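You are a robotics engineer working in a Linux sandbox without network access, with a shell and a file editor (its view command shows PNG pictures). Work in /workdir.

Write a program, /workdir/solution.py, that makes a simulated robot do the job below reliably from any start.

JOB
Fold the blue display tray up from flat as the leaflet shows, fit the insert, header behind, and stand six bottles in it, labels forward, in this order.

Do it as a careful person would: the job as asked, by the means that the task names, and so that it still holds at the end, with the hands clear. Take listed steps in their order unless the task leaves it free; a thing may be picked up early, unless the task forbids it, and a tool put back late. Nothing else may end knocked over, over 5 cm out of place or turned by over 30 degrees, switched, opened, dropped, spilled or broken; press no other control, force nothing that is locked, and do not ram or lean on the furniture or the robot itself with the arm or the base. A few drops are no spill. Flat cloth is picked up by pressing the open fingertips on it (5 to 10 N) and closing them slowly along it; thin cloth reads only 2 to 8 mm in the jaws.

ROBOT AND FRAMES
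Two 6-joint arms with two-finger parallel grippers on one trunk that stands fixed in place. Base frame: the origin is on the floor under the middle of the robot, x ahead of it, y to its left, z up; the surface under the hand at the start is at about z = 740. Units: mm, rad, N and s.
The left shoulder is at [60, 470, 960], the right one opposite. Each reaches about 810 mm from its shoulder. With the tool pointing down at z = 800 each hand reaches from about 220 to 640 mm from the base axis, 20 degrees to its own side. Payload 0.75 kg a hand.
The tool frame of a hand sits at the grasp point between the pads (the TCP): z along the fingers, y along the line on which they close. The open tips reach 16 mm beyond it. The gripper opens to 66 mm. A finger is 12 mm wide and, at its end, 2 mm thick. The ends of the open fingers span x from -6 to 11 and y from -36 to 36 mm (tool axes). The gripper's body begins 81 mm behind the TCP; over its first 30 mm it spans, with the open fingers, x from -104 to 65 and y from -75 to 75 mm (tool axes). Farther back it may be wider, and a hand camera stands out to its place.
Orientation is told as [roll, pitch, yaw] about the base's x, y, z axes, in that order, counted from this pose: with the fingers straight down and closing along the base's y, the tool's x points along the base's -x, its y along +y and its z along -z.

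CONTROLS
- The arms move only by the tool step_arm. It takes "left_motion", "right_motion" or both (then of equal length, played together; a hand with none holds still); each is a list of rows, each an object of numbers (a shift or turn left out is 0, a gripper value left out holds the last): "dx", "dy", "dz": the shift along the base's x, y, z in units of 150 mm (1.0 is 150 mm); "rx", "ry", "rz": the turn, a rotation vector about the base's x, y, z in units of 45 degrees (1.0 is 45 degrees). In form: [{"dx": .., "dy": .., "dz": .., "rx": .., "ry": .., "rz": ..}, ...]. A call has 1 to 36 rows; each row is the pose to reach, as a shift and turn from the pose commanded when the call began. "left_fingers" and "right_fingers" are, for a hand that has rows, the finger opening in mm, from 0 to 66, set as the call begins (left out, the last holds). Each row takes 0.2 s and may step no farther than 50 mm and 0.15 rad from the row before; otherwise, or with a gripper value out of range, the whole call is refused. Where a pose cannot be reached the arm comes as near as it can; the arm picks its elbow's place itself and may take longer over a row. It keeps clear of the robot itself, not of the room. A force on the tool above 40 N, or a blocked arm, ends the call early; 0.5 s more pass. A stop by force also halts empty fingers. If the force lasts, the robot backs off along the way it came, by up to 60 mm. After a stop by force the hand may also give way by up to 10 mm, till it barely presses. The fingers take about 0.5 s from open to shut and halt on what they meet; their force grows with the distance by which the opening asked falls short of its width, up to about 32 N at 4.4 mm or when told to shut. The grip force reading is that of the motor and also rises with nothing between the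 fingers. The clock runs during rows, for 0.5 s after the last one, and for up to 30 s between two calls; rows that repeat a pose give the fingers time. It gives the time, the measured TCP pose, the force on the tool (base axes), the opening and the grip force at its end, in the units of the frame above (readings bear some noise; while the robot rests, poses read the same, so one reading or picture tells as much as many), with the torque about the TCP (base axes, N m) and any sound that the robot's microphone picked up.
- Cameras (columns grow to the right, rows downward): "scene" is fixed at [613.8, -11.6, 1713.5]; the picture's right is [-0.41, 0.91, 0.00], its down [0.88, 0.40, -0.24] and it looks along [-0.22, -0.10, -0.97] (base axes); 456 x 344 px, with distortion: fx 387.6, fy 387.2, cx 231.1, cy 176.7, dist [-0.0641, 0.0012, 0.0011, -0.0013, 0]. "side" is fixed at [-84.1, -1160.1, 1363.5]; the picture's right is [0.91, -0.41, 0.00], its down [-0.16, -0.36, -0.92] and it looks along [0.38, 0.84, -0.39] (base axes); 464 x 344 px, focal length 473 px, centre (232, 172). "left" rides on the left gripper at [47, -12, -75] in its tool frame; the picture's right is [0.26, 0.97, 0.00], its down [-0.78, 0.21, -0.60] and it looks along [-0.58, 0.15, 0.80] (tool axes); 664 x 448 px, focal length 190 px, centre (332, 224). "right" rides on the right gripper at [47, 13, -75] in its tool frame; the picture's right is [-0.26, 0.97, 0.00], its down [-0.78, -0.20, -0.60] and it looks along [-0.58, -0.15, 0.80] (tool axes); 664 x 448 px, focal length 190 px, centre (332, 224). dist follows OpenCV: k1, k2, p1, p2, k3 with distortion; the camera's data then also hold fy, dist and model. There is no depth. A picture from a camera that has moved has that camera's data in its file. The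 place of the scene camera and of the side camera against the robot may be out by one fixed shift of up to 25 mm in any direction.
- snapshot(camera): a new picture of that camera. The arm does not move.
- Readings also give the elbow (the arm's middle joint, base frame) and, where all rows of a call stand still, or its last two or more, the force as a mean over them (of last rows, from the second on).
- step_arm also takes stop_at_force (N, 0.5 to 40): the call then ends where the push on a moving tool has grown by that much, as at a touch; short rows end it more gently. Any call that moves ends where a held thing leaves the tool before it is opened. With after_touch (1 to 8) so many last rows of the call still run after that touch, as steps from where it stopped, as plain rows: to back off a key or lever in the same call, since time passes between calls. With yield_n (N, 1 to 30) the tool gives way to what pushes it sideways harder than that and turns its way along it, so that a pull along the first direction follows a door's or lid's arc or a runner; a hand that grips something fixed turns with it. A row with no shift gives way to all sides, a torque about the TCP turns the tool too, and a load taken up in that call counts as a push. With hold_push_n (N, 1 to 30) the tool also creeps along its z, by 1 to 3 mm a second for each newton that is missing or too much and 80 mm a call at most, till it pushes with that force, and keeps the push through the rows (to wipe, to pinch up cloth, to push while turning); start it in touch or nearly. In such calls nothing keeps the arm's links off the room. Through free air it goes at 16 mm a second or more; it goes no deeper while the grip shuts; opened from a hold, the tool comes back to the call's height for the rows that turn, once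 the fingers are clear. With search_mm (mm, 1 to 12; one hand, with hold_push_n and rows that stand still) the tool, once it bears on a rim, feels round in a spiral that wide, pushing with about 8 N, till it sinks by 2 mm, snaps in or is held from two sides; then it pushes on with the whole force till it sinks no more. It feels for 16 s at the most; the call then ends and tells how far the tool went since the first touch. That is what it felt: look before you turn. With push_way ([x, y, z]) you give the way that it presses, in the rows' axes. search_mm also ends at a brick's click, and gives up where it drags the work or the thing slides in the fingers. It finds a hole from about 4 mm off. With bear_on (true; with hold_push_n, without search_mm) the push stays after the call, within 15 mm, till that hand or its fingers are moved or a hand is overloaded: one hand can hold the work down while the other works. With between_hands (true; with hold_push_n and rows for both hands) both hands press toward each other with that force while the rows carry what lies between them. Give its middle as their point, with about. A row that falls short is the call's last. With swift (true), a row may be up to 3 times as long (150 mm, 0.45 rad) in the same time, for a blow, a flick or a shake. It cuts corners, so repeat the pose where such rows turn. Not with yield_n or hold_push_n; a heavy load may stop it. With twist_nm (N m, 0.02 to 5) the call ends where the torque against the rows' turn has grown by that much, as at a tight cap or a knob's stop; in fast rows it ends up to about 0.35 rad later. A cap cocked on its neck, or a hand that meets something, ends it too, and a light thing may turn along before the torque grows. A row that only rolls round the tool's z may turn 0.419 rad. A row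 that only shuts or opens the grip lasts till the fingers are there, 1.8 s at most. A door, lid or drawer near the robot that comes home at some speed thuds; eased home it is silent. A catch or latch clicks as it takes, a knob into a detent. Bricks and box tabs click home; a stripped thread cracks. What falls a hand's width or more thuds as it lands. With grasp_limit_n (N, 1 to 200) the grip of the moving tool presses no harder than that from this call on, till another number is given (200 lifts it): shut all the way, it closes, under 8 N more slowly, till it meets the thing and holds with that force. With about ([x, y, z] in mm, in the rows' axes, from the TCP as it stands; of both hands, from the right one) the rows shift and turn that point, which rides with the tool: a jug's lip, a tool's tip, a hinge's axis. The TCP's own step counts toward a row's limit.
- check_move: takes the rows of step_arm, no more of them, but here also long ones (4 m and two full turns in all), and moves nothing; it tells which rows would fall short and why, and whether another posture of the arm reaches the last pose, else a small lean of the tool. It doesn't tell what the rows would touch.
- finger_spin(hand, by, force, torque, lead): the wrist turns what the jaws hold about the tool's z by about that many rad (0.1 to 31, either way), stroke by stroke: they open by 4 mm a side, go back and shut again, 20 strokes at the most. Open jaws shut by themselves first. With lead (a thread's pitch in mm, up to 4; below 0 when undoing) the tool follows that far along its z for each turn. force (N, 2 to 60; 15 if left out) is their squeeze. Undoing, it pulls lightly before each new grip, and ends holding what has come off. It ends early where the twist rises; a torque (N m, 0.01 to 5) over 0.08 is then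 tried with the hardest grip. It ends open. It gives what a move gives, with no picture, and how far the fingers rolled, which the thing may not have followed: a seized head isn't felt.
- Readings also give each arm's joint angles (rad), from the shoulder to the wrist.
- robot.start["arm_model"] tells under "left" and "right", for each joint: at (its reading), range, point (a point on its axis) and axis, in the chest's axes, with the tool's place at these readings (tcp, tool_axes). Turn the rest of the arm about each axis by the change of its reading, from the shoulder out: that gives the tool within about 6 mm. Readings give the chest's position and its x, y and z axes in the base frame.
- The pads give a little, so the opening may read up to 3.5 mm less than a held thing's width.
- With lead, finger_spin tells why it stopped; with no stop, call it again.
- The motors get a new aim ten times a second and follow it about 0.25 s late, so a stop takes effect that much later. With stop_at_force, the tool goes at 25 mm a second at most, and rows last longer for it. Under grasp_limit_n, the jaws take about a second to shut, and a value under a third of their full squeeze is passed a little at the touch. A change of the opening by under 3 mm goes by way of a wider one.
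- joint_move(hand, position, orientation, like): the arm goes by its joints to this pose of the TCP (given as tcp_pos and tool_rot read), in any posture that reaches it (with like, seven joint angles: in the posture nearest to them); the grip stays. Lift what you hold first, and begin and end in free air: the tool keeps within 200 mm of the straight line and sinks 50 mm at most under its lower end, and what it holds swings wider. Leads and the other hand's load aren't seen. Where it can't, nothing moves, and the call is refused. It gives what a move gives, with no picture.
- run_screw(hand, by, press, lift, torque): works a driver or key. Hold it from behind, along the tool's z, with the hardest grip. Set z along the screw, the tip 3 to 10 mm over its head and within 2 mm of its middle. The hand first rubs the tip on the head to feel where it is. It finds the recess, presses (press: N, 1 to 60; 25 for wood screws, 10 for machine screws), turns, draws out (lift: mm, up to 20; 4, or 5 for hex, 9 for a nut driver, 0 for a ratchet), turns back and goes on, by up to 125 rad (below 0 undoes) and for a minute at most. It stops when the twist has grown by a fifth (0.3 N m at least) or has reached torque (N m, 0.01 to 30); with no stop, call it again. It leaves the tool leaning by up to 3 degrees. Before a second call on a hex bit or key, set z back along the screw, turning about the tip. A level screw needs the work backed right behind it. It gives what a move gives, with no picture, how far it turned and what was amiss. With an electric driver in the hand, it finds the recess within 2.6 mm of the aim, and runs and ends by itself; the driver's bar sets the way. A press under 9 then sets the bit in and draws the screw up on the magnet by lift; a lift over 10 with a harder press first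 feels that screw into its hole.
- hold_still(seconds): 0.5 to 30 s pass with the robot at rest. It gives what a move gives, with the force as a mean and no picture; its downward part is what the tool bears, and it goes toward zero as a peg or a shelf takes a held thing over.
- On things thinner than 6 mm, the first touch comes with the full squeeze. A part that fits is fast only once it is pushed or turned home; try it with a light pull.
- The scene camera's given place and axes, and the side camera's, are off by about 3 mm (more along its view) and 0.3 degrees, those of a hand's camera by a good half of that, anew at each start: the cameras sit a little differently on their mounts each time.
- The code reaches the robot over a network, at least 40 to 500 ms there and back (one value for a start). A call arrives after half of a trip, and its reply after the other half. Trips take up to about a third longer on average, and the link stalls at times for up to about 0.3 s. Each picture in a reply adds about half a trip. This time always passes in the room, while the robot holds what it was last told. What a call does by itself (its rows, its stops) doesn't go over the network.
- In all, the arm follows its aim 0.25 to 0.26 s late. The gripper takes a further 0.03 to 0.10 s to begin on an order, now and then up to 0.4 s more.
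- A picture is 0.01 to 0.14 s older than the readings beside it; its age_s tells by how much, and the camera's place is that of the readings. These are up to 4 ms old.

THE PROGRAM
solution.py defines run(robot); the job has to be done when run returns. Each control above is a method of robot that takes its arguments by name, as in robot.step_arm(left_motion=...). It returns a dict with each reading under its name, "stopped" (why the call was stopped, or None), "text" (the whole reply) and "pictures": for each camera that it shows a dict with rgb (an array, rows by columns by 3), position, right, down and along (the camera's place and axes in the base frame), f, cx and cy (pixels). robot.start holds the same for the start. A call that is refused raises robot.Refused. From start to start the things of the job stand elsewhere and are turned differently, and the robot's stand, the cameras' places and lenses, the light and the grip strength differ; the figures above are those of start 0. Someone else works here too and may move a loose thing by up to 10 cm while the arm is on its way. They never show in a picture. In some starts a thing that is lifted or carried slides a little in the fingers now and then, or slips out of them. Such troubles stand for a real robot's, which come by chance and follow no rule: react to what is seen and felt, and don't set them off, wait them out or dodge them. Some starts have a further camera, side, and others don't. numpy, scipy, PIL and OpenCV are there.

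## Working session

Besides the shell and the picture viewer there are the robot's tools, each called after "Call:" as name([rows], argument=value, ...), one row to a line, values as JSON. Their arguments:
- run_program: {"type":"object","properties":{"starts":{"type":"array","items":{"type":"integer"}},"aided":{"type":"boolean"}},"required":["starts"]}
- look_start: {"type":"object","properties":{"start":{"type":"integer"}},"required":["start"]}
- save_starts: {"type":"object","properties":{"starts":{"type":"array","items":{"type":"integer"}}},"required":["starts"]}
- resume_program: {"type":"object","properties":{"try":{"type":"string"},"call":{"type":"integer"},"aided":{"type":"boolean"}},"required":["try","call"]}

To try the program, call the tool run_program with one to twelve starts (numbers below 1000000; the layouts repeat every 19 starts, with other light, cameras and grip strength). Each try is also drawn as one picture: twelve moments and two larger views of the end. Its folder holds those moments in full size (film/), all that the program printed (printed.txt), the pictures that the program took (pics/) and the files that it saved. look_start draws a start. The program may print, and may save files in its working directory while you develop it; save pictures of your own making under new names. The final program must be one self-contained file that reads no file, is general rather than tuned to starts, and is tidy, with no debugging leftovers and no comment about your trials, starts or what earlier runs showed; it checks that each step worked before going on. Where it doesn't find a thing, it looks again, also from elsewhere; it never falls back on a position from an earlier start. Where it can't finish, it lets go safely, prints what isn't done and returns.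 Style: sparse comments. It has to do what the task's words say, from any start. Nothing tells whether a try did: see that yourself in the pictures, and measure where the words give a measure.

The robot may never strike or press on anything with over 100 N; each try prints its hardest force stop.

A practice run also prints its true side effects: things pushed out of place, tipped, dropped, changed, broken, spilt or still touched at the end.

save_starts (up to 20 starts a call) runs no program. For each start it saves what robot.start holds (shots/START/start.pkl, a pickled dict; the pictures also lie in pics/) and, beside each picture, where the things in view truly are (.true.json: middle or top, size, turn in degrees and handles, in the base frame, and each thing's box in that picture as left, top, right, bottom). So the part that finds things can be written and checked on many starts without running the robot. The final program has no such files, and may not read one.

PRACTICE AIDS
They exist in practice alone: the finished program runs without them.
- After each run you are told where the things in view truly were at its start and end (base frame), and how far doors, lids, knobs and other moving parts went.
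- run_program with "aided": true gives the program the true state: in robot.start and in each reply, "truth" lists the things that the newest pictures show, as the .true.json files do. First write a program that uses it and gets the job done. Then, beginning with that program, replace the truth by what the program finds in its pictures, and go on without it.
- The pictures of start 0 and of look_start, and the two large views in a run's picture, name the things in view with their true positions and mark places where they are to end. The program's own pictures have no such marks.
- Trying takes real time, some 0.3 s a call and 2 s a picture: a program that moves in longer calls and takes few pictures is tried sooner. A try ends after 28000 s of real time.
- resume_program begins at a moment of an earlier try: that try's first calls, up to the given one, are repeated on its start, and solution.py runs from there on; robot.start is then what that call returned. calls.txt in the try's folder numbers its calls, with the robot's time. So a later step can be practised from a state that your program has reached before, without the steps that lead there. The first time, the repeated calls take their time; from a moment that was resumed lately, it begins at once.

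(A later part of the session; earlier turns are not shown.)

View /workdir/pics/all_scene.png

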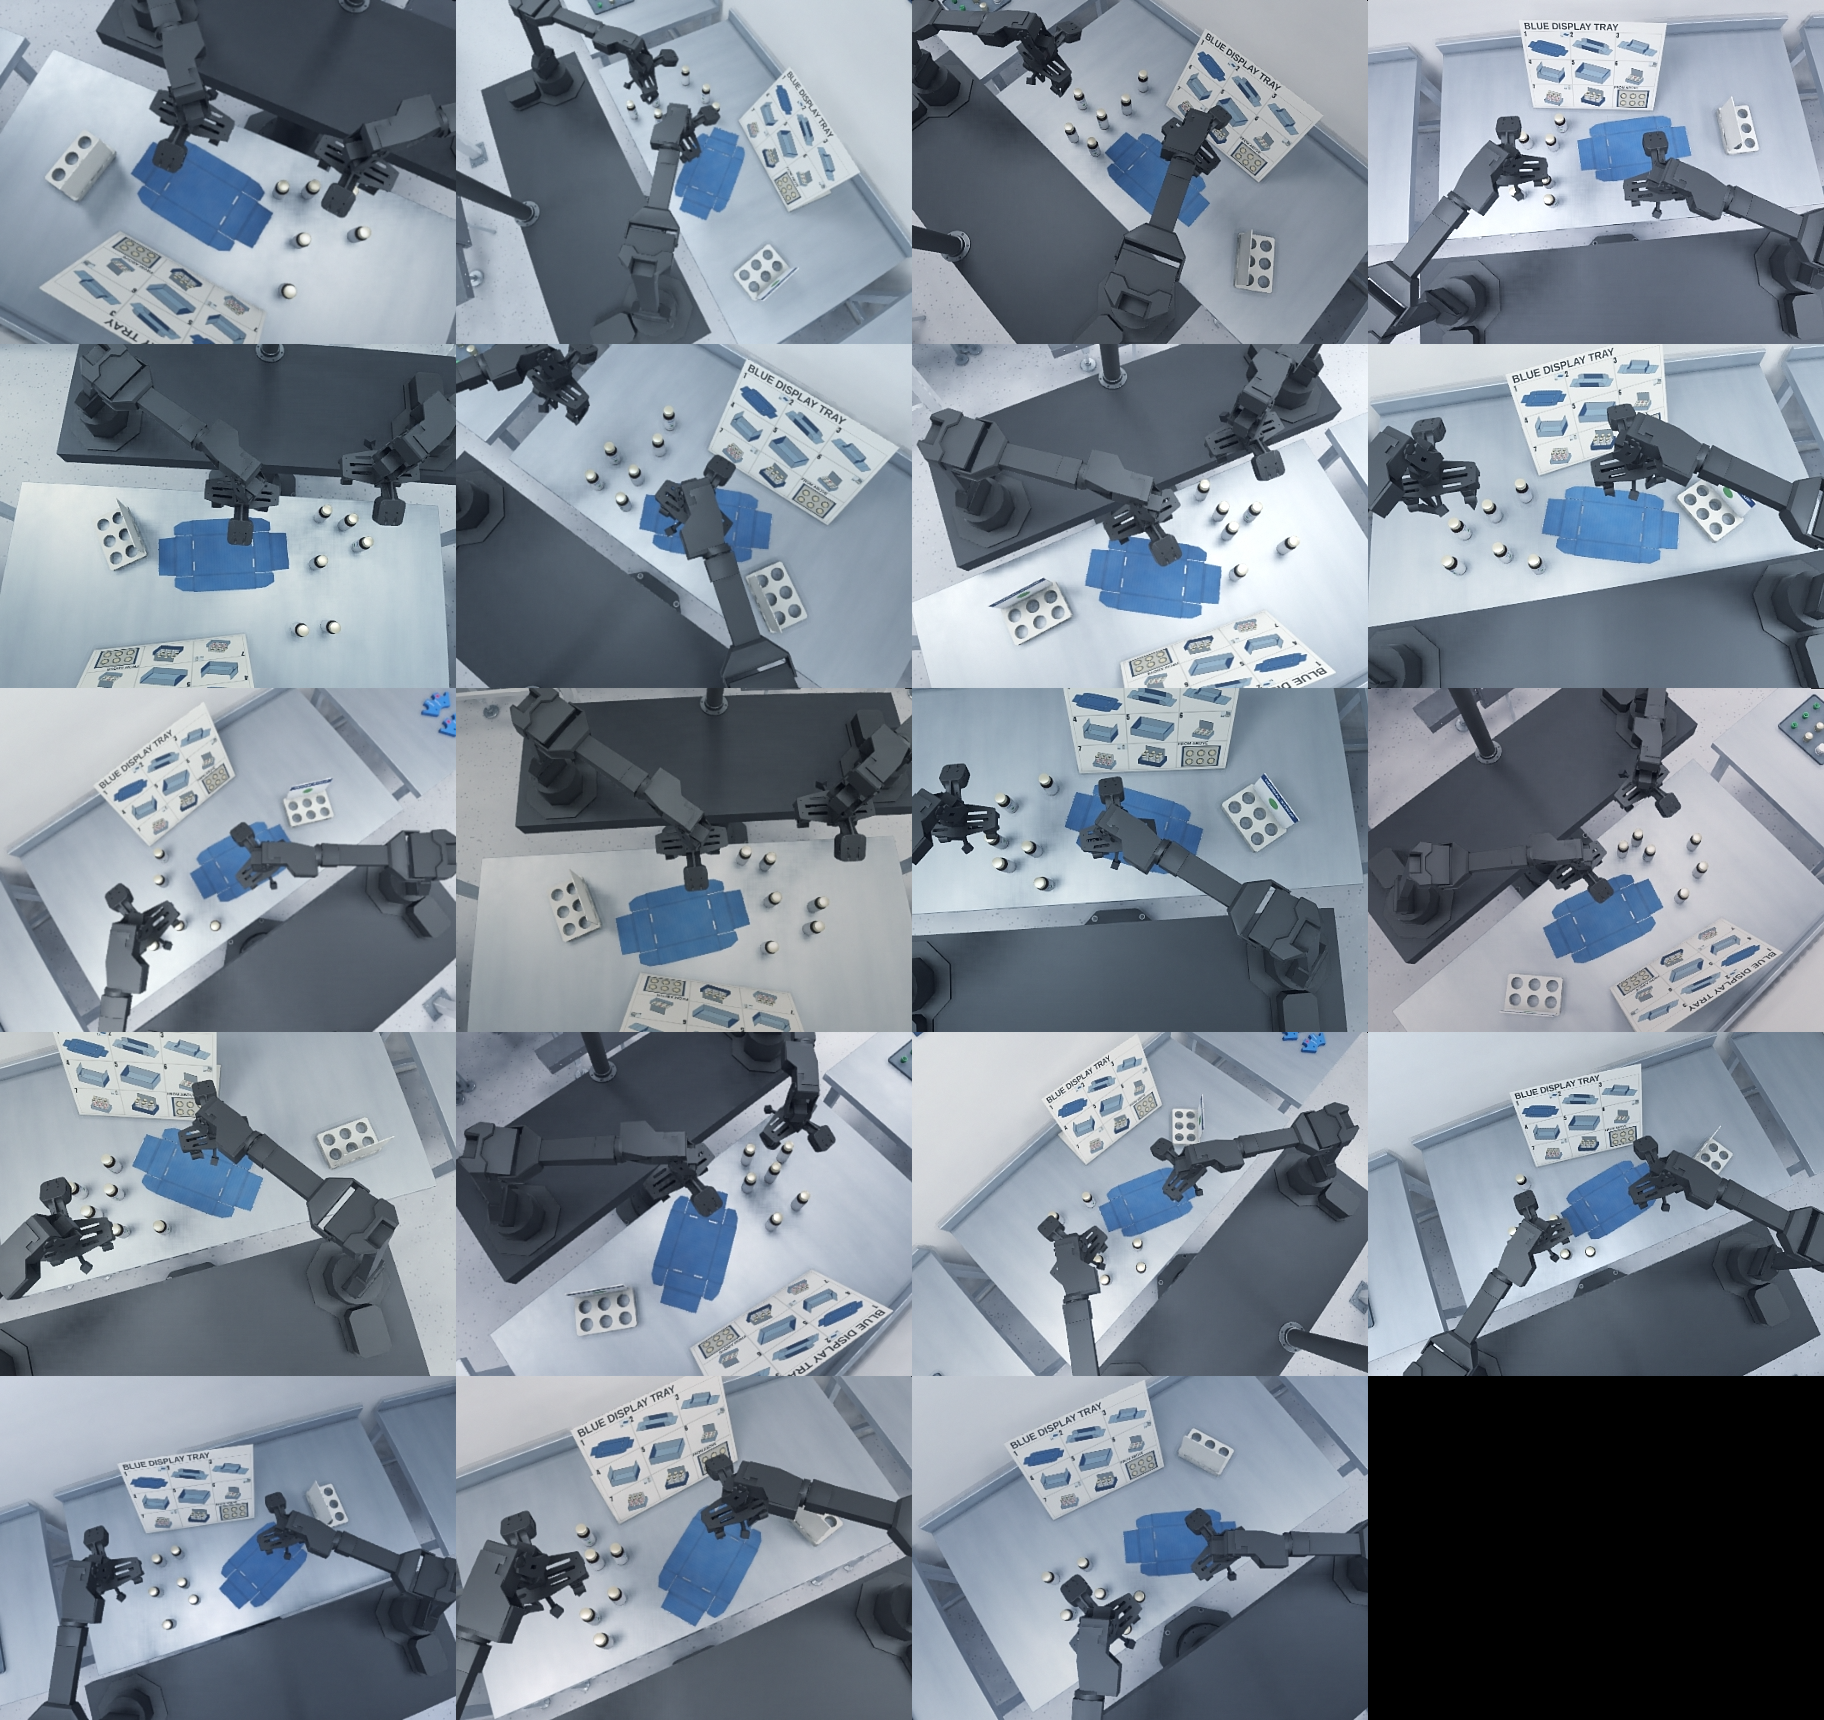

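View /workdir/pics/all_side.png

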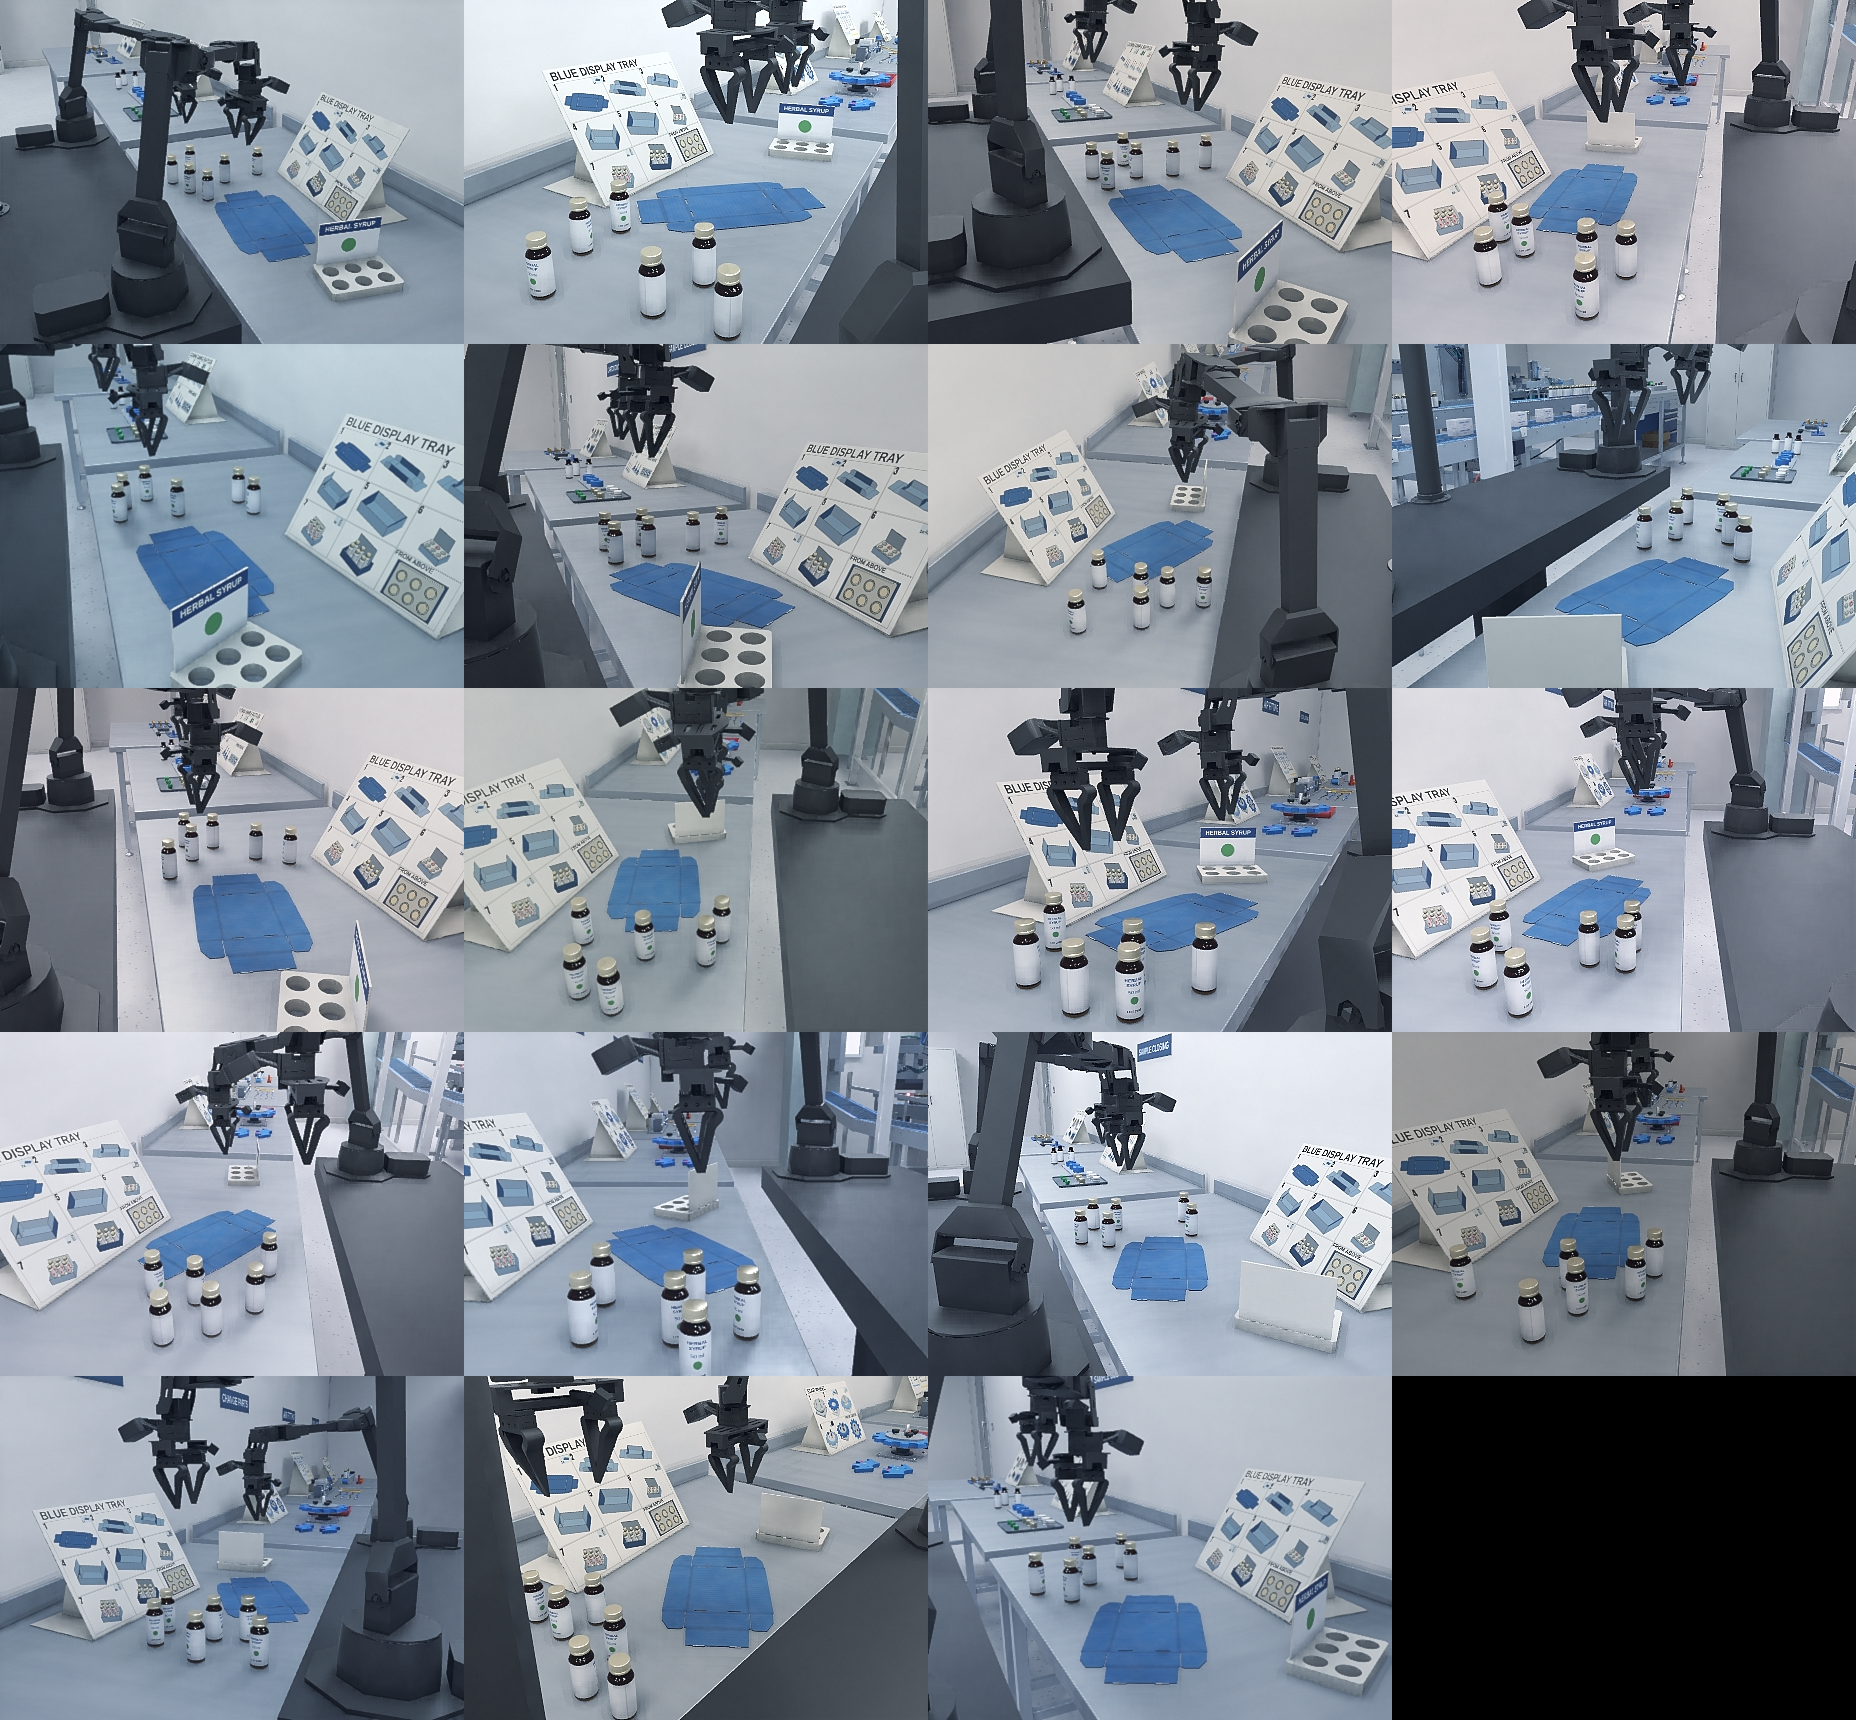

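```bash
cd /workdir; cat > solution.py <<'E'
import numpy as np, json, pickle, time, os
from scipy.spatial.transform import Rotation as Rot
R0=np.diag([-1.,1.,-1.])
def rot_of(rpy): return Rot.from_euler('xyz',rpy).as_matrix()@R0
class Arm:
    def __init__(s,robot,side):
        s.r=robot;s.side=side
        s.p=np.array(robot.start[side+'_tcp_pos']);s.R=rot_of(robot.start[side+'_tool_rot'])
    def rows(s,p,R,step=40,astep=0.13,hold=0):
        d=np.array(p,float)-s.p; rv=Rot.from_matrix(R@s.R.T).as_rotvec()
        n=int(max(1,np.ceil(np.linalg.norm(d)/step),np.ceil(np.linalg.norm(rv)/astep)))
        rows=[dict(zip(['dx','dy','dz','rx','ry','rz'],[*(d*k/n/150),*(rv*k/n/(np.pi/4))])) for k in range(1,n+1)]
        return rows+[rows[-1]]*hold
    def go(s,p,R,fingers=None,**kw):
        a={s.side+'_motion':s.rows(p,R)}
        if fingers is not None:a[s.side+'_fingers']=fingers
        r=s.r.step_arm(**a,**kw); s.p=np.array(p,float);s.R=R
        print('cmd',p,Rot.from_matrix(R@R0.T).as_euler('xyz').round(3));print(r['text'], list(r['pictures']), r.keys())
        return r
def run(robot):
    print(os.getcwd(), dir(robot))
    R=Arm(robot,'right');L=Arm(robot,'left')
    L.go([330,350,1000],R0)
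    R.go([560,-200,930],rot_of([0,-0.3,0.0]))
    print(robot.snapshot(camera='right')['text'])
    R.go([620,-230,880],rot_of([0,-0.3,0.0]))
    robot.snapshot(camera='right')
    R.go([620,-120,900],rot_of([0,-0.3,0.0]))
    robot.snapshot(camera='right')
    R.go([450,-160,850],rot_of([0,0.5,0.0]))
    robot.snapshot(camera='right')
    R.go([400,-160,850],rot_of([0,0.0,0.0]))
    robot.snapshot(camera='right')
    R.go([400,-450,950],rot_of([0,0.0,0.0]))
    robot.snapshot(camera='right')
    robot.snapshot(camera='scene')
E
```

```text
(no output)
```

Call:
run_program(starts=[0], aided=true)

```text
start 0: the program ran to its end; ended at 13 s after 14 calls; force stops 0; side effects: none; picture: runs/002_start0/film.png
truly, at the start (base frame, mm): blue display tray middle [449.0, -164.0, 741.0], turned -97.0 degrees; white display insert middle [513.0, -486.0, 802.0], turned -10.0 degrees; syrup bottle middle [333.0, 90.0, 788.0], turned -47.0 degrees; syrup bottle middle [307.0, 179.0, 788.0], turned -117.0 degrees; syrup bottle middle [365.0, 22.0, 788.0], turned -98.0 degrees; syrup bottle middle [389.0, 241.0, 788.0], turned -47.0 degrees; syrup bottle middle [461.0, 117.0, 788.0], turned -118.0 degrees; syrup bottle middle [585.0, 130.0, 788.0], turned -80.0 degrees; blue display tray front wall middle [367.0, -154.0, 741.0], turned to -0.0 degrees (shut 90.0, open 0.0); blue display tray right front ear middle [355.0, -267.0, 741.0], turned to -0.0 degrees (shut 90.0, open 0.0); blue display tray right outer wall middle [435.0, -278.0, 741.0], turned to 0.0 degrees (shut 90.0, open 0.0); blue display tray right wall top middle [431.0, -303.0, 741.0], turned to -0.0 degrees (shut 90.0, open 0.0); blue display tray left front ear middle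 [383.0, -41.0, 741.0], turned to -0.0 degrees (shut 90.0, open 0.0); blue display tray left inner wall middle [469.0, 0.0, 741.0], turned to -0.0 degrees (shut 90.0, open 0.0); blue display tray right inner wall middle [428.0, -329.0, 741.0], turned to -0.0 degrees (shut 90.0, open 0.0); blue display tray back wall middle [530.0, -174.0, 741.0], turned to -0.0 degrees (shut 90.0, open 0.0)
truly, at the end (base frame, mm): blue display tray middle [449.0, -164.0, 741.0], turned -97.0 degrees; white display insert middle [513.0, -486.0, 802.0], turned -10.0 degrees; syrup bottle middle [333.0, 90.0, 788.0], turned -47.0 degrees; syrup bottle middle [307.0, 179.0, 788.0], turned -117.0 degrees; syrup bottle middle [365.0, 22.0, 788.0], turned -98.0 degrees; syrup bottle middle [389.0, 241.0, 788.0], turned -47.0 degrees; syrup bottle middle [461.0, 117.0, 788.0], turned -118.0 degrees; syrup bottle middle [585.0, 130.0, 788.0], turned -80.0 degrees; blue display tray right inner wall middle [428.0, -329.0, 741.0], turned to -0.0 degrees (shut 90.0, open 0.0); blue display tray right wall top middle [431.0, -303.0, 741.0], turned to -0.0 degrees (shut 90.0, open 0.0); blue display tray right outer wall middle [435.0, -278.0, 741.0], turned to 0.0 degrees (shut 90.0, open 0.0); blue display tray right front ear middle [355.0, -267.0, 741.0], turned to -0.0 degrees (shut 90.0, open 0.0); blue display tray right back ear middle [515.0, -287.0, 741.0], turned to -0.0 degrees (shut 90.0, open 0.0); blue display tray front wall middle [367.0, -154.0, 741.0], turned to -0.0 degrees (shut 90.0, open 0.0); blue display tray back wall middle [530.0, -174.0, 741.0], turned to -0.0 degrees (shut 90.0, open 0.0)
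truly, parts that move: blue display tray front wall turns from 90 (shut) to 0 (open) degrees: -0 at the start, -0 to -0 on the way, -0 at the end; blue display tray right front ear turns from 90 (shut) to 0 (open) degrees: -0 at the start, -0 to -0 on the way, -0 at the end; blue display tray right outer wall turns from 90 (shut) to 0 (open) degrees: 0 at the start, 0 to 0 on the way, 0 at the end; blue display tray right wall top turns from 90 (shut) to 0 (open) degrees: -0 at the start, -0 to -0 on the way, -0 at the end; blue display tray left front ear turns from 90 (shut) to 0 (open) degrees: -0 at the start, -0 to -0 on the way, -0 at the end; blue display tray left inner wall turns from 90 (shut) to 0 (open) degrees: -0 at the start, -0 to -0 on the way, -0 at the end; blue display tray right inner wall turns from 90 (shut) to 0 (open) degrees: -0 at the start, -0 to -0 on the way, -0 at the end; blue display tray back wall turns from 90 (shut) to 0 (open) degrees: -0 at the start, -0 to -0 on the way, -0 at the end
 tool's z of", 'chest position', 'chest axes', 'truth', 'pictures'])
cmd [400, -160, 850] [0. 0. 0.]
time: 10.0
left_tcp_pos: [327.9, 348.4, 1001.9]
left_tool_rot: [-0.01, 0.005, -0.002]
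left_ft_force: [2.0, -1.6, 1.0]
left_ft_torque: [-0.04, 0.06, 0.03]
left_width: 66.0
left_finger_force: 0.0
left_joint angles: [0.419, -0.19, 0.0, 1.977, 0.012, 1.358, 0.414]
left_elbow: [61.1, 467.8, 1264.3]
right_tcp_pos: [396.9, -184.7, 841.0]
right_tool_rot: [-0.002, 0.011, -0.002]
right_ft_force: [3.9, 2.5, -1.3]
right_ft_torque: [0.01, 0.05, 0.01]
right_width: 65.9
right_finger_force: 0.1
right_joint angles: [0.7, 0.471, 0.0, 1.66, 0.007, 1.021, 0.696]
right_elbow: [204.2, -349.6, 1199.8]
right joints allow a turn about the tool's z of: [2.269, -3.665]
chest position: [0.1, -0.1, 960.2]
chest axes: [[1.0, 0.0, 0.0], [0.0, 1.0, 0.0], [0.0, 0.0, 1.0]] [] dict_keys(['stopped', 'text', 'time', 'left_tcp_pos', 'left_tool_rot', 'left_ft_force', 'left_ft_torque', 'left_width', 'left_finger_force', 'left_joint angles', 'left_elbow', 'right_tcp_pos', 'right_tool_rot', 'right_ft_force', 'right_ft_torque', 'right_width', 'right_finger_force', 'right_joint angles', 'right_elbow', "right joints allow a turn about the tool's z of", 'chest position', 'chest axes', 'truth', 'pictures'])
cmd [400, -450, 950] [0. 0. 0.]
time: 12.3
left_tcp_pos: [327.8, 348.5, 1001.9]
left_tool_rot: [-0.01, 0.005, -0.002]
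left_ft_force: [1.2, -1.2, 0.2]
left_ft_torque: [-0.02, 0.03, 0.04]
left_width: 66.0
left_finger_force: 0.0
left_joint angles: [0.419, -0.192, 0.0, 1.977, 0.012, 1.358, 0.414]
left_elbow: [61.1, 467.8, 1264.3]
right_tcp_pos: [392.7, -471.7, 942.1]
right_tool_rot: [0.016, 0.017, -0.003]
right_ft_force: [-0.4, 0.3, -2.6]
right_ft_torque: [0.0, -0.05, -0.04]
right_width: 65.9
right_finger_force: 0.2
right_joint angles: [-0.014, 0.003, 0.0, 1.972, 0.017, 1.185, -0.019]
right_elbow: [119.9, -471.2, 1259.4]
right joints allow a turn about the tool's z of: [2.967, -2.967]
chest position: [0.1, -0.1, 960.2]
chest axes: [[1.0, 0.0, 0.0], [0.0, 1.0, 0.0], [0.0, 0.0, 1.0]] [] dict_keys(['stopped', 'text', 'time', 'left_tcp_pos', 'left_tool_rot', 'left_ft_force', 'left_ft_torque', 'left_width', 'left_finger_force', 'left_joint angles', 'left_elbow', 'right_tcp_pos', 'right_tool_rot', 'right_ft_force', 'right_ft_torque', 'right_width', 'right_finger_force', 'right_joint angles', 'right_elbow', "right joints allow a turn about the tool's z of", 'chest position', 'chest axes', 'truth', 'pictures'])
```

```bash
cd /workdir; ls -R runs/002_start0 | head -60; cat runs/002_start0/calls.txt; grep -v -E "left_|chest|joint" runs/002_start0/printed.txt | cut -c1-300 | head -70
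```

```text
runs/002_start0:
calls.txt
film
film.png
pics
printed.txt
solution.py

runs/002_start0/film:
00_0s.png
01_0s.png
02_6s.png
03_6s.png
04_6s.png
05_12s.png
06_12s.png
07_13s.png
08_13s.png
09_13s.png
10_13s.png
11_13s.png

runs/002_start0/pics:
000_left.json
000_left.png
000_right.json
000_right.png
000_scene.json
000_scene.png
000_side.json
000_side.png
003_right.json
003_right.png
005_right.json
005_right.png
008_right.json
008_right.png
010_right.json
010_right.png
012_right.json
012_right.png
015_right.json
015_right.png
016_scene.json
016_scene.png
1 1.8 s step_arm
2 3.4 s step_arm
3 3.5 s snapshot
4 4.7 s step_arm
5 4.8 s snapshot
6 6.3 s step_arm
7 6.3 s snapshot
8 8.5 s step_arm
9 8.6 s snapshot
10 10.0 s step_arm
11 10.1 s snapshot
12 12.3 s step_arm
13 12.4 s snapshot
14 12.6 s snapshot
/workdir/runs/002_start0 ['Refused', '__class__', '__delattr__', '__dict__', '__dir__', '__doc__', '__eq__', '__firstlineno__', '__format__', '__ge__', '__getattr__', '__getattribute__', '__getstate__', '__gt__', '__hash__', '__init__', '__init_subclass__', '__le__', '__lt__', '__module__', '__ne__'
cmd [330, 350, 1000] [0. 0. 0.]
time: 1.8
right_tcp_pos: [376.0, -181.1, 1004.8]
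right_tool_rot: [-0.012, 0.012, 0.004]
right_ft_force: [0.6, 1.0, 0.3]
right_ft_torque: [0.0, -0.01, -0.01]
right_width: 65.9
right_finger_force: 0.1
right_elbow: [158.7, -381.1, 1235.4]
cmd [560, -200, 930] [ 0.  -0.3  0. ]
time: 3.4
right_tcp_pos: [553.5, -201.4, 927.0]
right_tool_rot: [0.0, -0.288, 0.002]
right_ft_force: [-4.9, -3.1, -1.3]
right_ft_torque: [0.01, 0.1, -0.07]
right_width: 65.9
right_finger_force: 0.0
right_elbow: [244.2, -357.9, 1173.1]
taken
cmd [620, -230, 880] [ 0.  -0.3  0. ]
time: 4.7
right_tcp_pos: [614.6, -230.9, 875.1]
right_tool_rot: [0.0, -0.293, 0.003]
right_ft_force: [-5.8, -2.6, -0.8]
right_ft_torque: [0.02, -0.02, -0.03]
right_width: 65.9
right_finger_force: 0.0
right_elbow: [292.1, -359.8, 1124.7]
cmd [620, -120, 900] [ 0.  -0.3  0. ]
time: 6.3
right_tcp_pos: [614.6, -146.3, 886.1]
right_tool_rot: [-0.005, -0.288, 0.012]
right_ft_force: [-2.4, -2.1, 0.7]
right_ft_torque: [0.04, -0.01, 0.06]
right_width: 65.9
right_finger_force: 0.0
right_elbow: [307.0, -307.6, 1028.5]
right hand out of reach, approached as far as the arm can: row 3 (row 3: the arm is stretched; short by 24.0 mm and 0.0 rad)
cmd [450, -160, 850] [0.  0.5 0. ]
time: 8.5
right_tcp_pos: [446.1, -181.6, 836.5]
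right_tool_rot: [-0.006, 0.499, -0.01]
right_ft_force: [6.7, 4.1, -1.6]
right_ft_torque: [-0.01, -0.11, -0.07]
right_width: 65.9
right_finger_force: 0.1
right_elbow: [296.0, -328.9, 1097.1]
cmd [400, -160, 850] [0. 0. 0.]
time: 10.0
right_tcp_pos: [396.9, -184.7, 841.0]
right_tool_rot: [-0.002, 0.011, -0.002]
right_ft_force: [3.9, 2.5, -1.3]
right_ft_torque: [0.01, 0.05, 0.01]
right_width: 65.9
right_finger_force: 0.1
right_elbow: [204.2, -349.6, 1199.8]
cmd [400, -450, 950] [0. 0. 0.]
time: 12.3
right_tcp_pos: [392.7, -471.7, 942.1]
right_tool_rot: [0.016, 0.017, -0.003]
right_ft_force: [-0.4, 0.3, -2.6]
right_ft_torque: [0.0, -0.05, -0.04]
right_width: 65.9
right_finger_force: 0.2
right_elbow: [119.9, -471.2, 1259.4]
```

View /workdir/runs/002_start0/film.png

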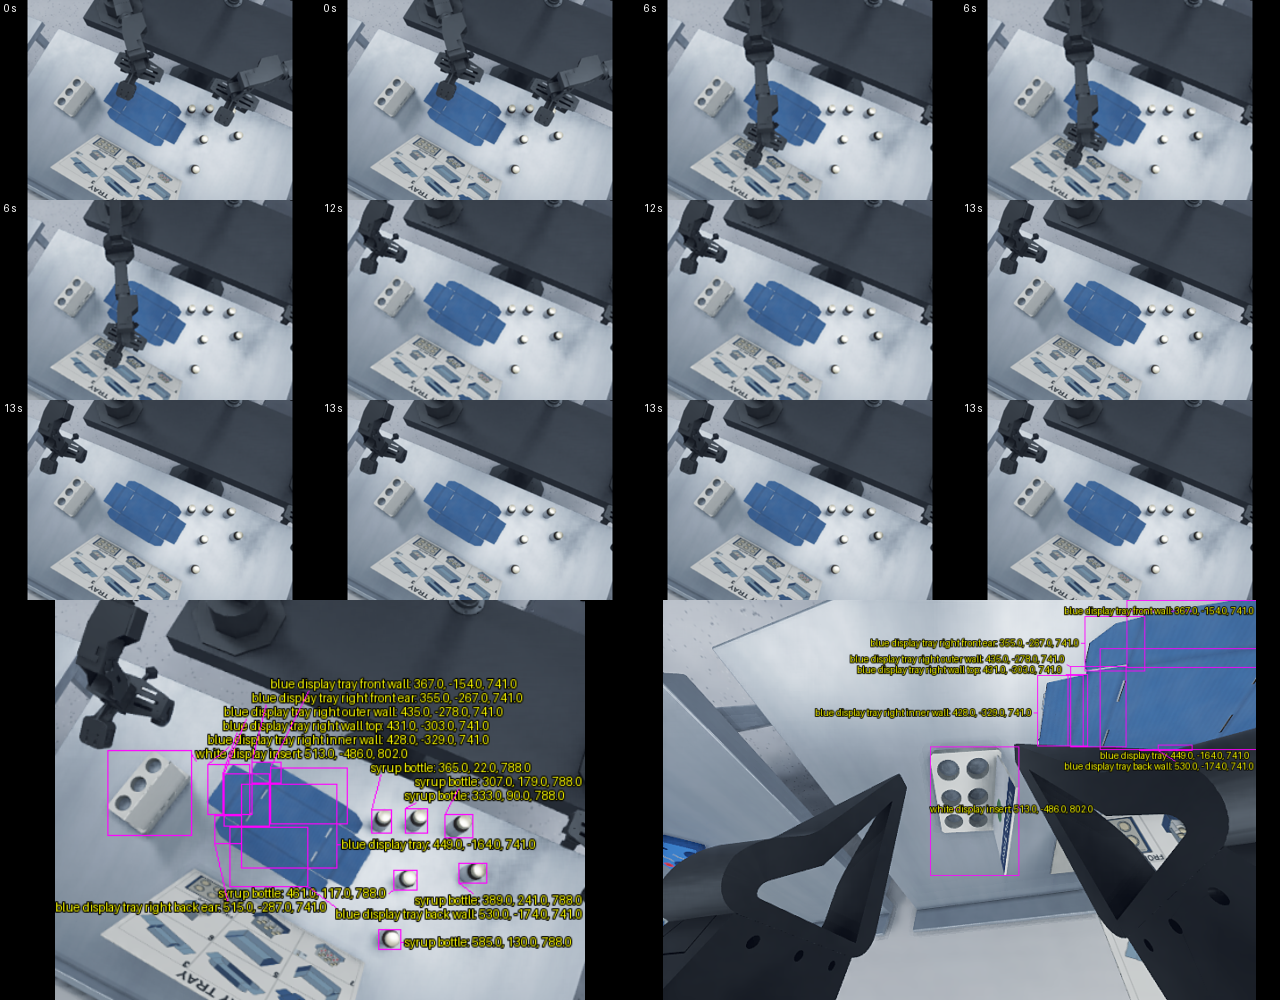

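```bash
cd /workdir; python3 -c "
from PIL import Image
import glob
fs=['003','005','008','010','012','015']
ims=[Image.open(f'runs/002_start0/pics/{f}_right.png').convert('RGB').rotate(180) for f in fs]
w,h=ims[0].size
M=Image.new('RGB',(w*3,h*2))
for i,im in enumerate(ims): M.paste(im,((i%3)*w,(i//3)*h))
M.save('pics/a.png')
"
```

```text
(no output)
```

View /workdir/pics/a.png

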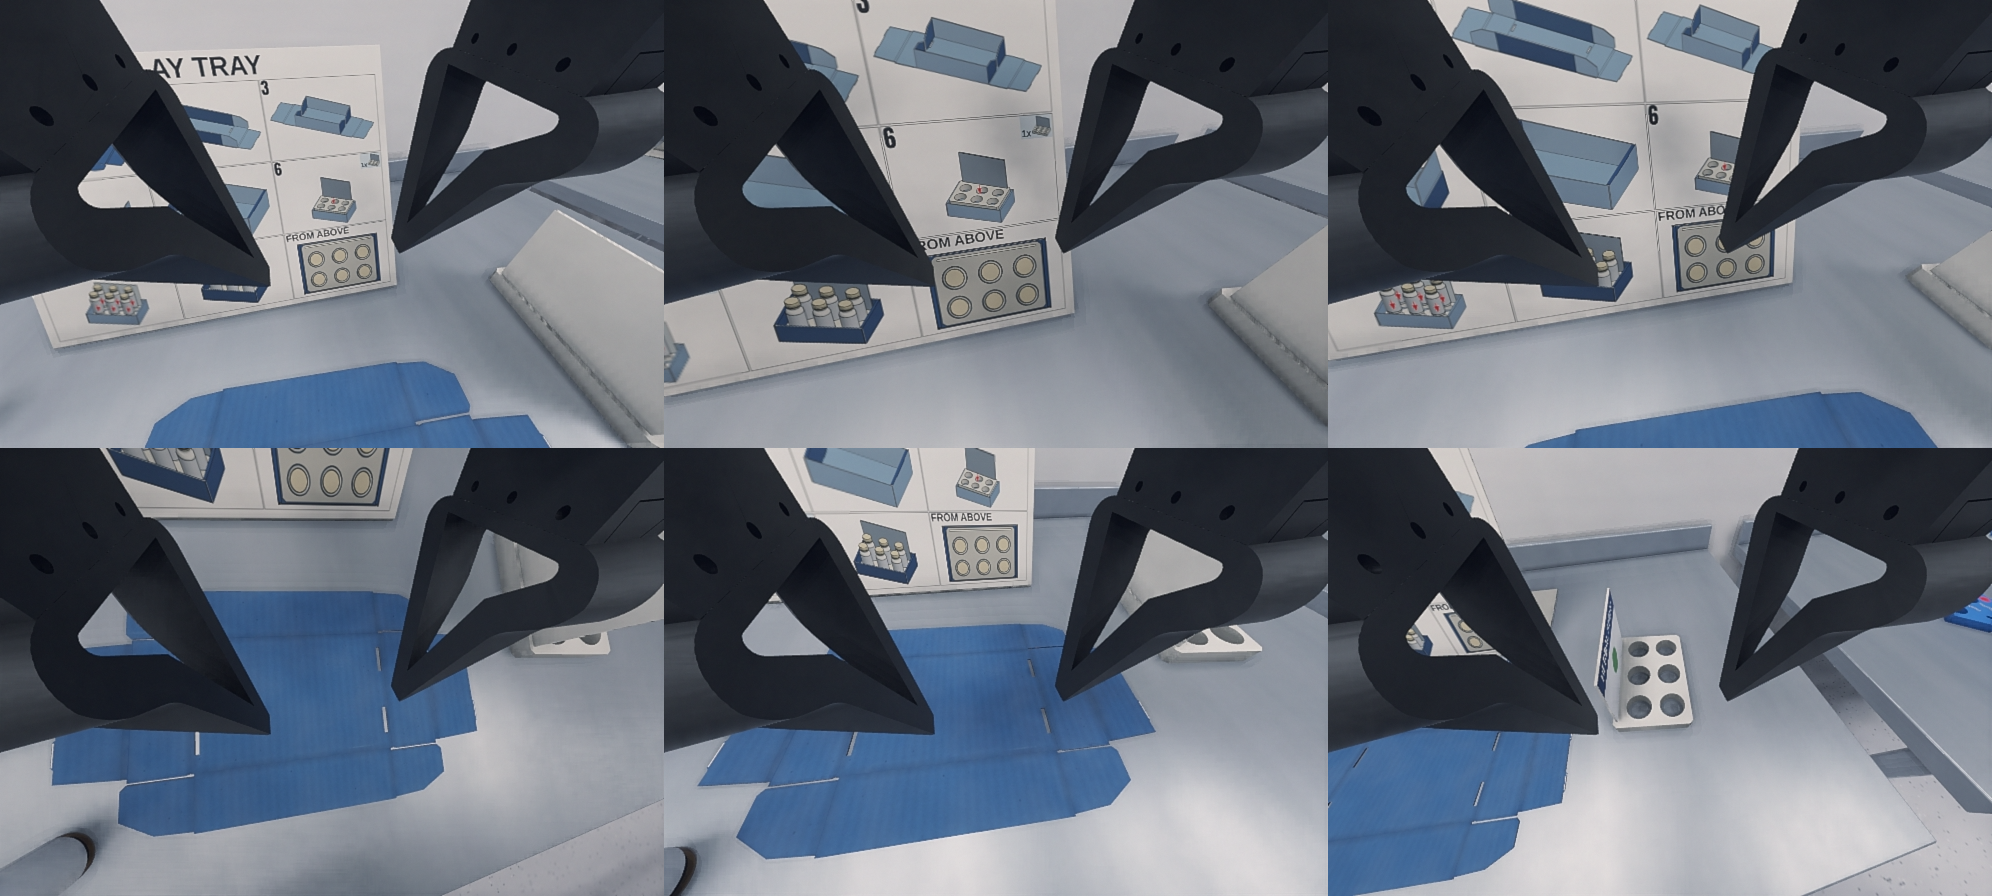

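```bash
cd /workdir; cat > geo.py <<'E'
import json,pickle,glob,numpy as np,collections
acc=collections.defaultdict(list)
for s in range(19):
    th={}
    for f in glob.glob(f'shots/{s}/pics/*.true.json'):
        for t in json.load(open(f))['things']: th[t['name']]=t
    T=th['blue display tray'];c=np.array(T['centre']);a=np.radians(T['yaw'])
    R=np.array([[np.cos(a),-np.sin(a),0],[np.sin(a),np.cos(a),0],[0,0,1]])
    fw=th.get('blue display tray front wall')
    print(s,T['yaw'],fw and (np.array(fw['centre'])-c), fw and (R.T@(np.array(fw['centre'])-c)).round(), [n[18:] for n in th if 'pivot' in th[n]] if s in(5,9) else '')
    for n,t in th.items():
        if 'pivot' in t:
            acc[n].append(np.r_[R.T@(np.array(t['centre'])-c),R.T@(np.array(t['pivot'])-c), R.T@(np.array(t['handles'][0])-c) if 'handles' in t else [0,0,0],t['now']])
np.set_printoptions(suppress=True,linewidth=200)
for n,v in acc.items(): print(n,len(v),np.mean(v,0).round(1),np.std(v,0).round(1)[[0,1,3,4]])
E
python3 geo.py
```

```text
0 -97.0 [-82.  10.   0.] [  0. -83.   0.] 
1 -140.0 [-53.  63.   0.] [  0. -82.   0.] 
2 -88.0 [-82.  -3.   0.] [  0. -82.   0.] 
3 -87.0 [-83.  -3.   0.] [ -1. -83.   0.] 
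4 -84.0 [-81.  -9.   0.] [  0. -81.   0.] 
5 117.0 [73. 37.  0.] [ -0. -82.   0.] ['back wall', 'right back ear', 'right outer wall', 'right wall top', 'left back ear', 'right inner wall', 'front wall', 'left outer wall']
6 -122.0 [-70.  43.   0.] [  1. -82.   0.] 
7 -107.0 [-79.  24.   0.] [  0. -83.   0.] 
8 -96.0 [-82.   8.   0.] [  1. -82.   0.] 
9 100.0 [81. 14.  0.] [ -0. -82.   0.] ['back wall', 'right back ear', 'right outer wall', 'right wall top', 'right inner wall', 'left back ear', 'left outer wall', 'front wall']
10 -111.0 [-77.  29.   0.] [  1. -82.   0.] 
11 74.0 [ 79. -23.   0.] [ -0. -82.   0.] 
12 -126.0 [-66.  48.   0.] [ -0. -82.   0.] 
13 124.0 [69. 46.  0.] [ -0. -83.   0.] 
14 -115.0 [-75.  34.   0.] [  1. -82.   0.] 
15 -81.0 [-81. -13.   0.] [  0. -82.   0.] 
16 -63.0 [-74. -37.   0.] [ -1. -83.   0.] 
17 127.0 [66. 50.  0.] [  0. -83.   0.] 
18 -119.0 [-72.  40.   0.] [ -0. -82.   0.] 
blue display tray front wall 19 [  0.  -82.3   0.    0.1 -58.6   0.    0.    0.    0.    0. ] [0.5 0.4 0.5 0.4]
blue display tray right front ear 15 [114.1 -80.5   0.   88.7 -82.6   0.  135.2 -76.6   0.    0. ] [0.6 0.6 0.6 0.6]
blue display tray right outer wall 18 [114.6  -0.3   0.   90.9  -0.2   0.    0.    0.    0.    0. ] [0.4 0.5 0.5 0.5]
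blue display tray right wall top 15 [140.5  -0.4   0.  138.   -0.2   0.    0.    0.    0.    0. ] [0.4 0.7 0.4 0.8]
blue display tray left front ear 11 [-113.5  -80.9    0.   -88.3  -82.9    0.  -134.7  -77.     0.     0. ] [0.5 0.6 0.4 0.5]
blue display tray left inner wall 5 [-165.7   -0.4    0.  -142.8   -0.4    0.  -181.1   -0.3    0.     0. ] [0.4 1.  0.4 0.9]
blue display tray right inner wall 12 [166.1  -0.4   0.  142.7  -0.3   0.  181.   -0.3   0.    0. ] [0.2 0.8 0.4 0.8]
blue display tray back wall 17 [ 0.2 82.   0.   0.1 58.3  0.   0.   0.   0.   0. ] [0.6 0.4 0.5 0.3]
blue display tray right back ear 12 [114.   80.3   0.   88.7  82.3   0.  135.   76.1   0.    0. ] [0.4 0.6 0.7 0.7]
blue display tray left outer wall 14 [-114.4   -0.     0.   -90.7   -0.     0.     0.     0.     0.     0. ] [0.4 0.7 0.4 0.6]
blue display tray left wall top 7 [-140.3   -0.3    0.  -137.8   -0.4    0.     0.     0.     0.     0. ] [0.5 0.6 0.2 0.8]
blue display tray left back ear 7 [-113.7   80.4    0.   -88.5   82.5    0.  -134.9   76.4    0.     0. ] [0.3 0.8 0.5 0.4]
```

```bash
cd /workdir; mkdir -p dev; cat > dev/util.py <<'E'
import json, numpy as np, cv2
from PIL import Image
def load(path):
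    d=json.load(open(path+'.json'))
    for k in ('position','right','down','along','dist'):
        if k in d: d[k]=np.array(d[k],float)
    d['rgb']=np.array(Image.open(path+'.png').convert('RGB'))
    return d
def montage(ims,cols,path,scale=1):
    ims=[cv2.resize(i,None,fx=scale,fy=scale,interpolation=cv2.INTER_AREA if scale<1 else cv2.INTER_CUBIC) if scale!=1 else i for i in ims]
    h=max(i.shape[0] for i in ims);w=max(i.shape[1] for i in ims)
    rows=(len(ims)+cols-1)//cols
    M=np.zeros((rows*h,cols*w,3),np.uint8)
    for k,i in enumerate(ims): M[(k//cols)*h:(k//cols)*h+i.shape[0],(k%cols)*w:(k%cols)*w+i.shape[1]]=i
    Image.fromarray(M).save(path)
E
python3 - <<'E'
import sys; sys.path.insert(0,'dev')
from util import *
p=load('runs/002_start0/pics/010_right')
im=cv2.rotate(p['rgb'],cv2.ROTATE_180)
a=cv2.resize(im[120:400,30:500],None,fx=3,fy=3,interpolation=cv2.INTER_CUBIC)
Image.fromarray(a).save('pics/a.png')
E
```

```text
(no output)
```

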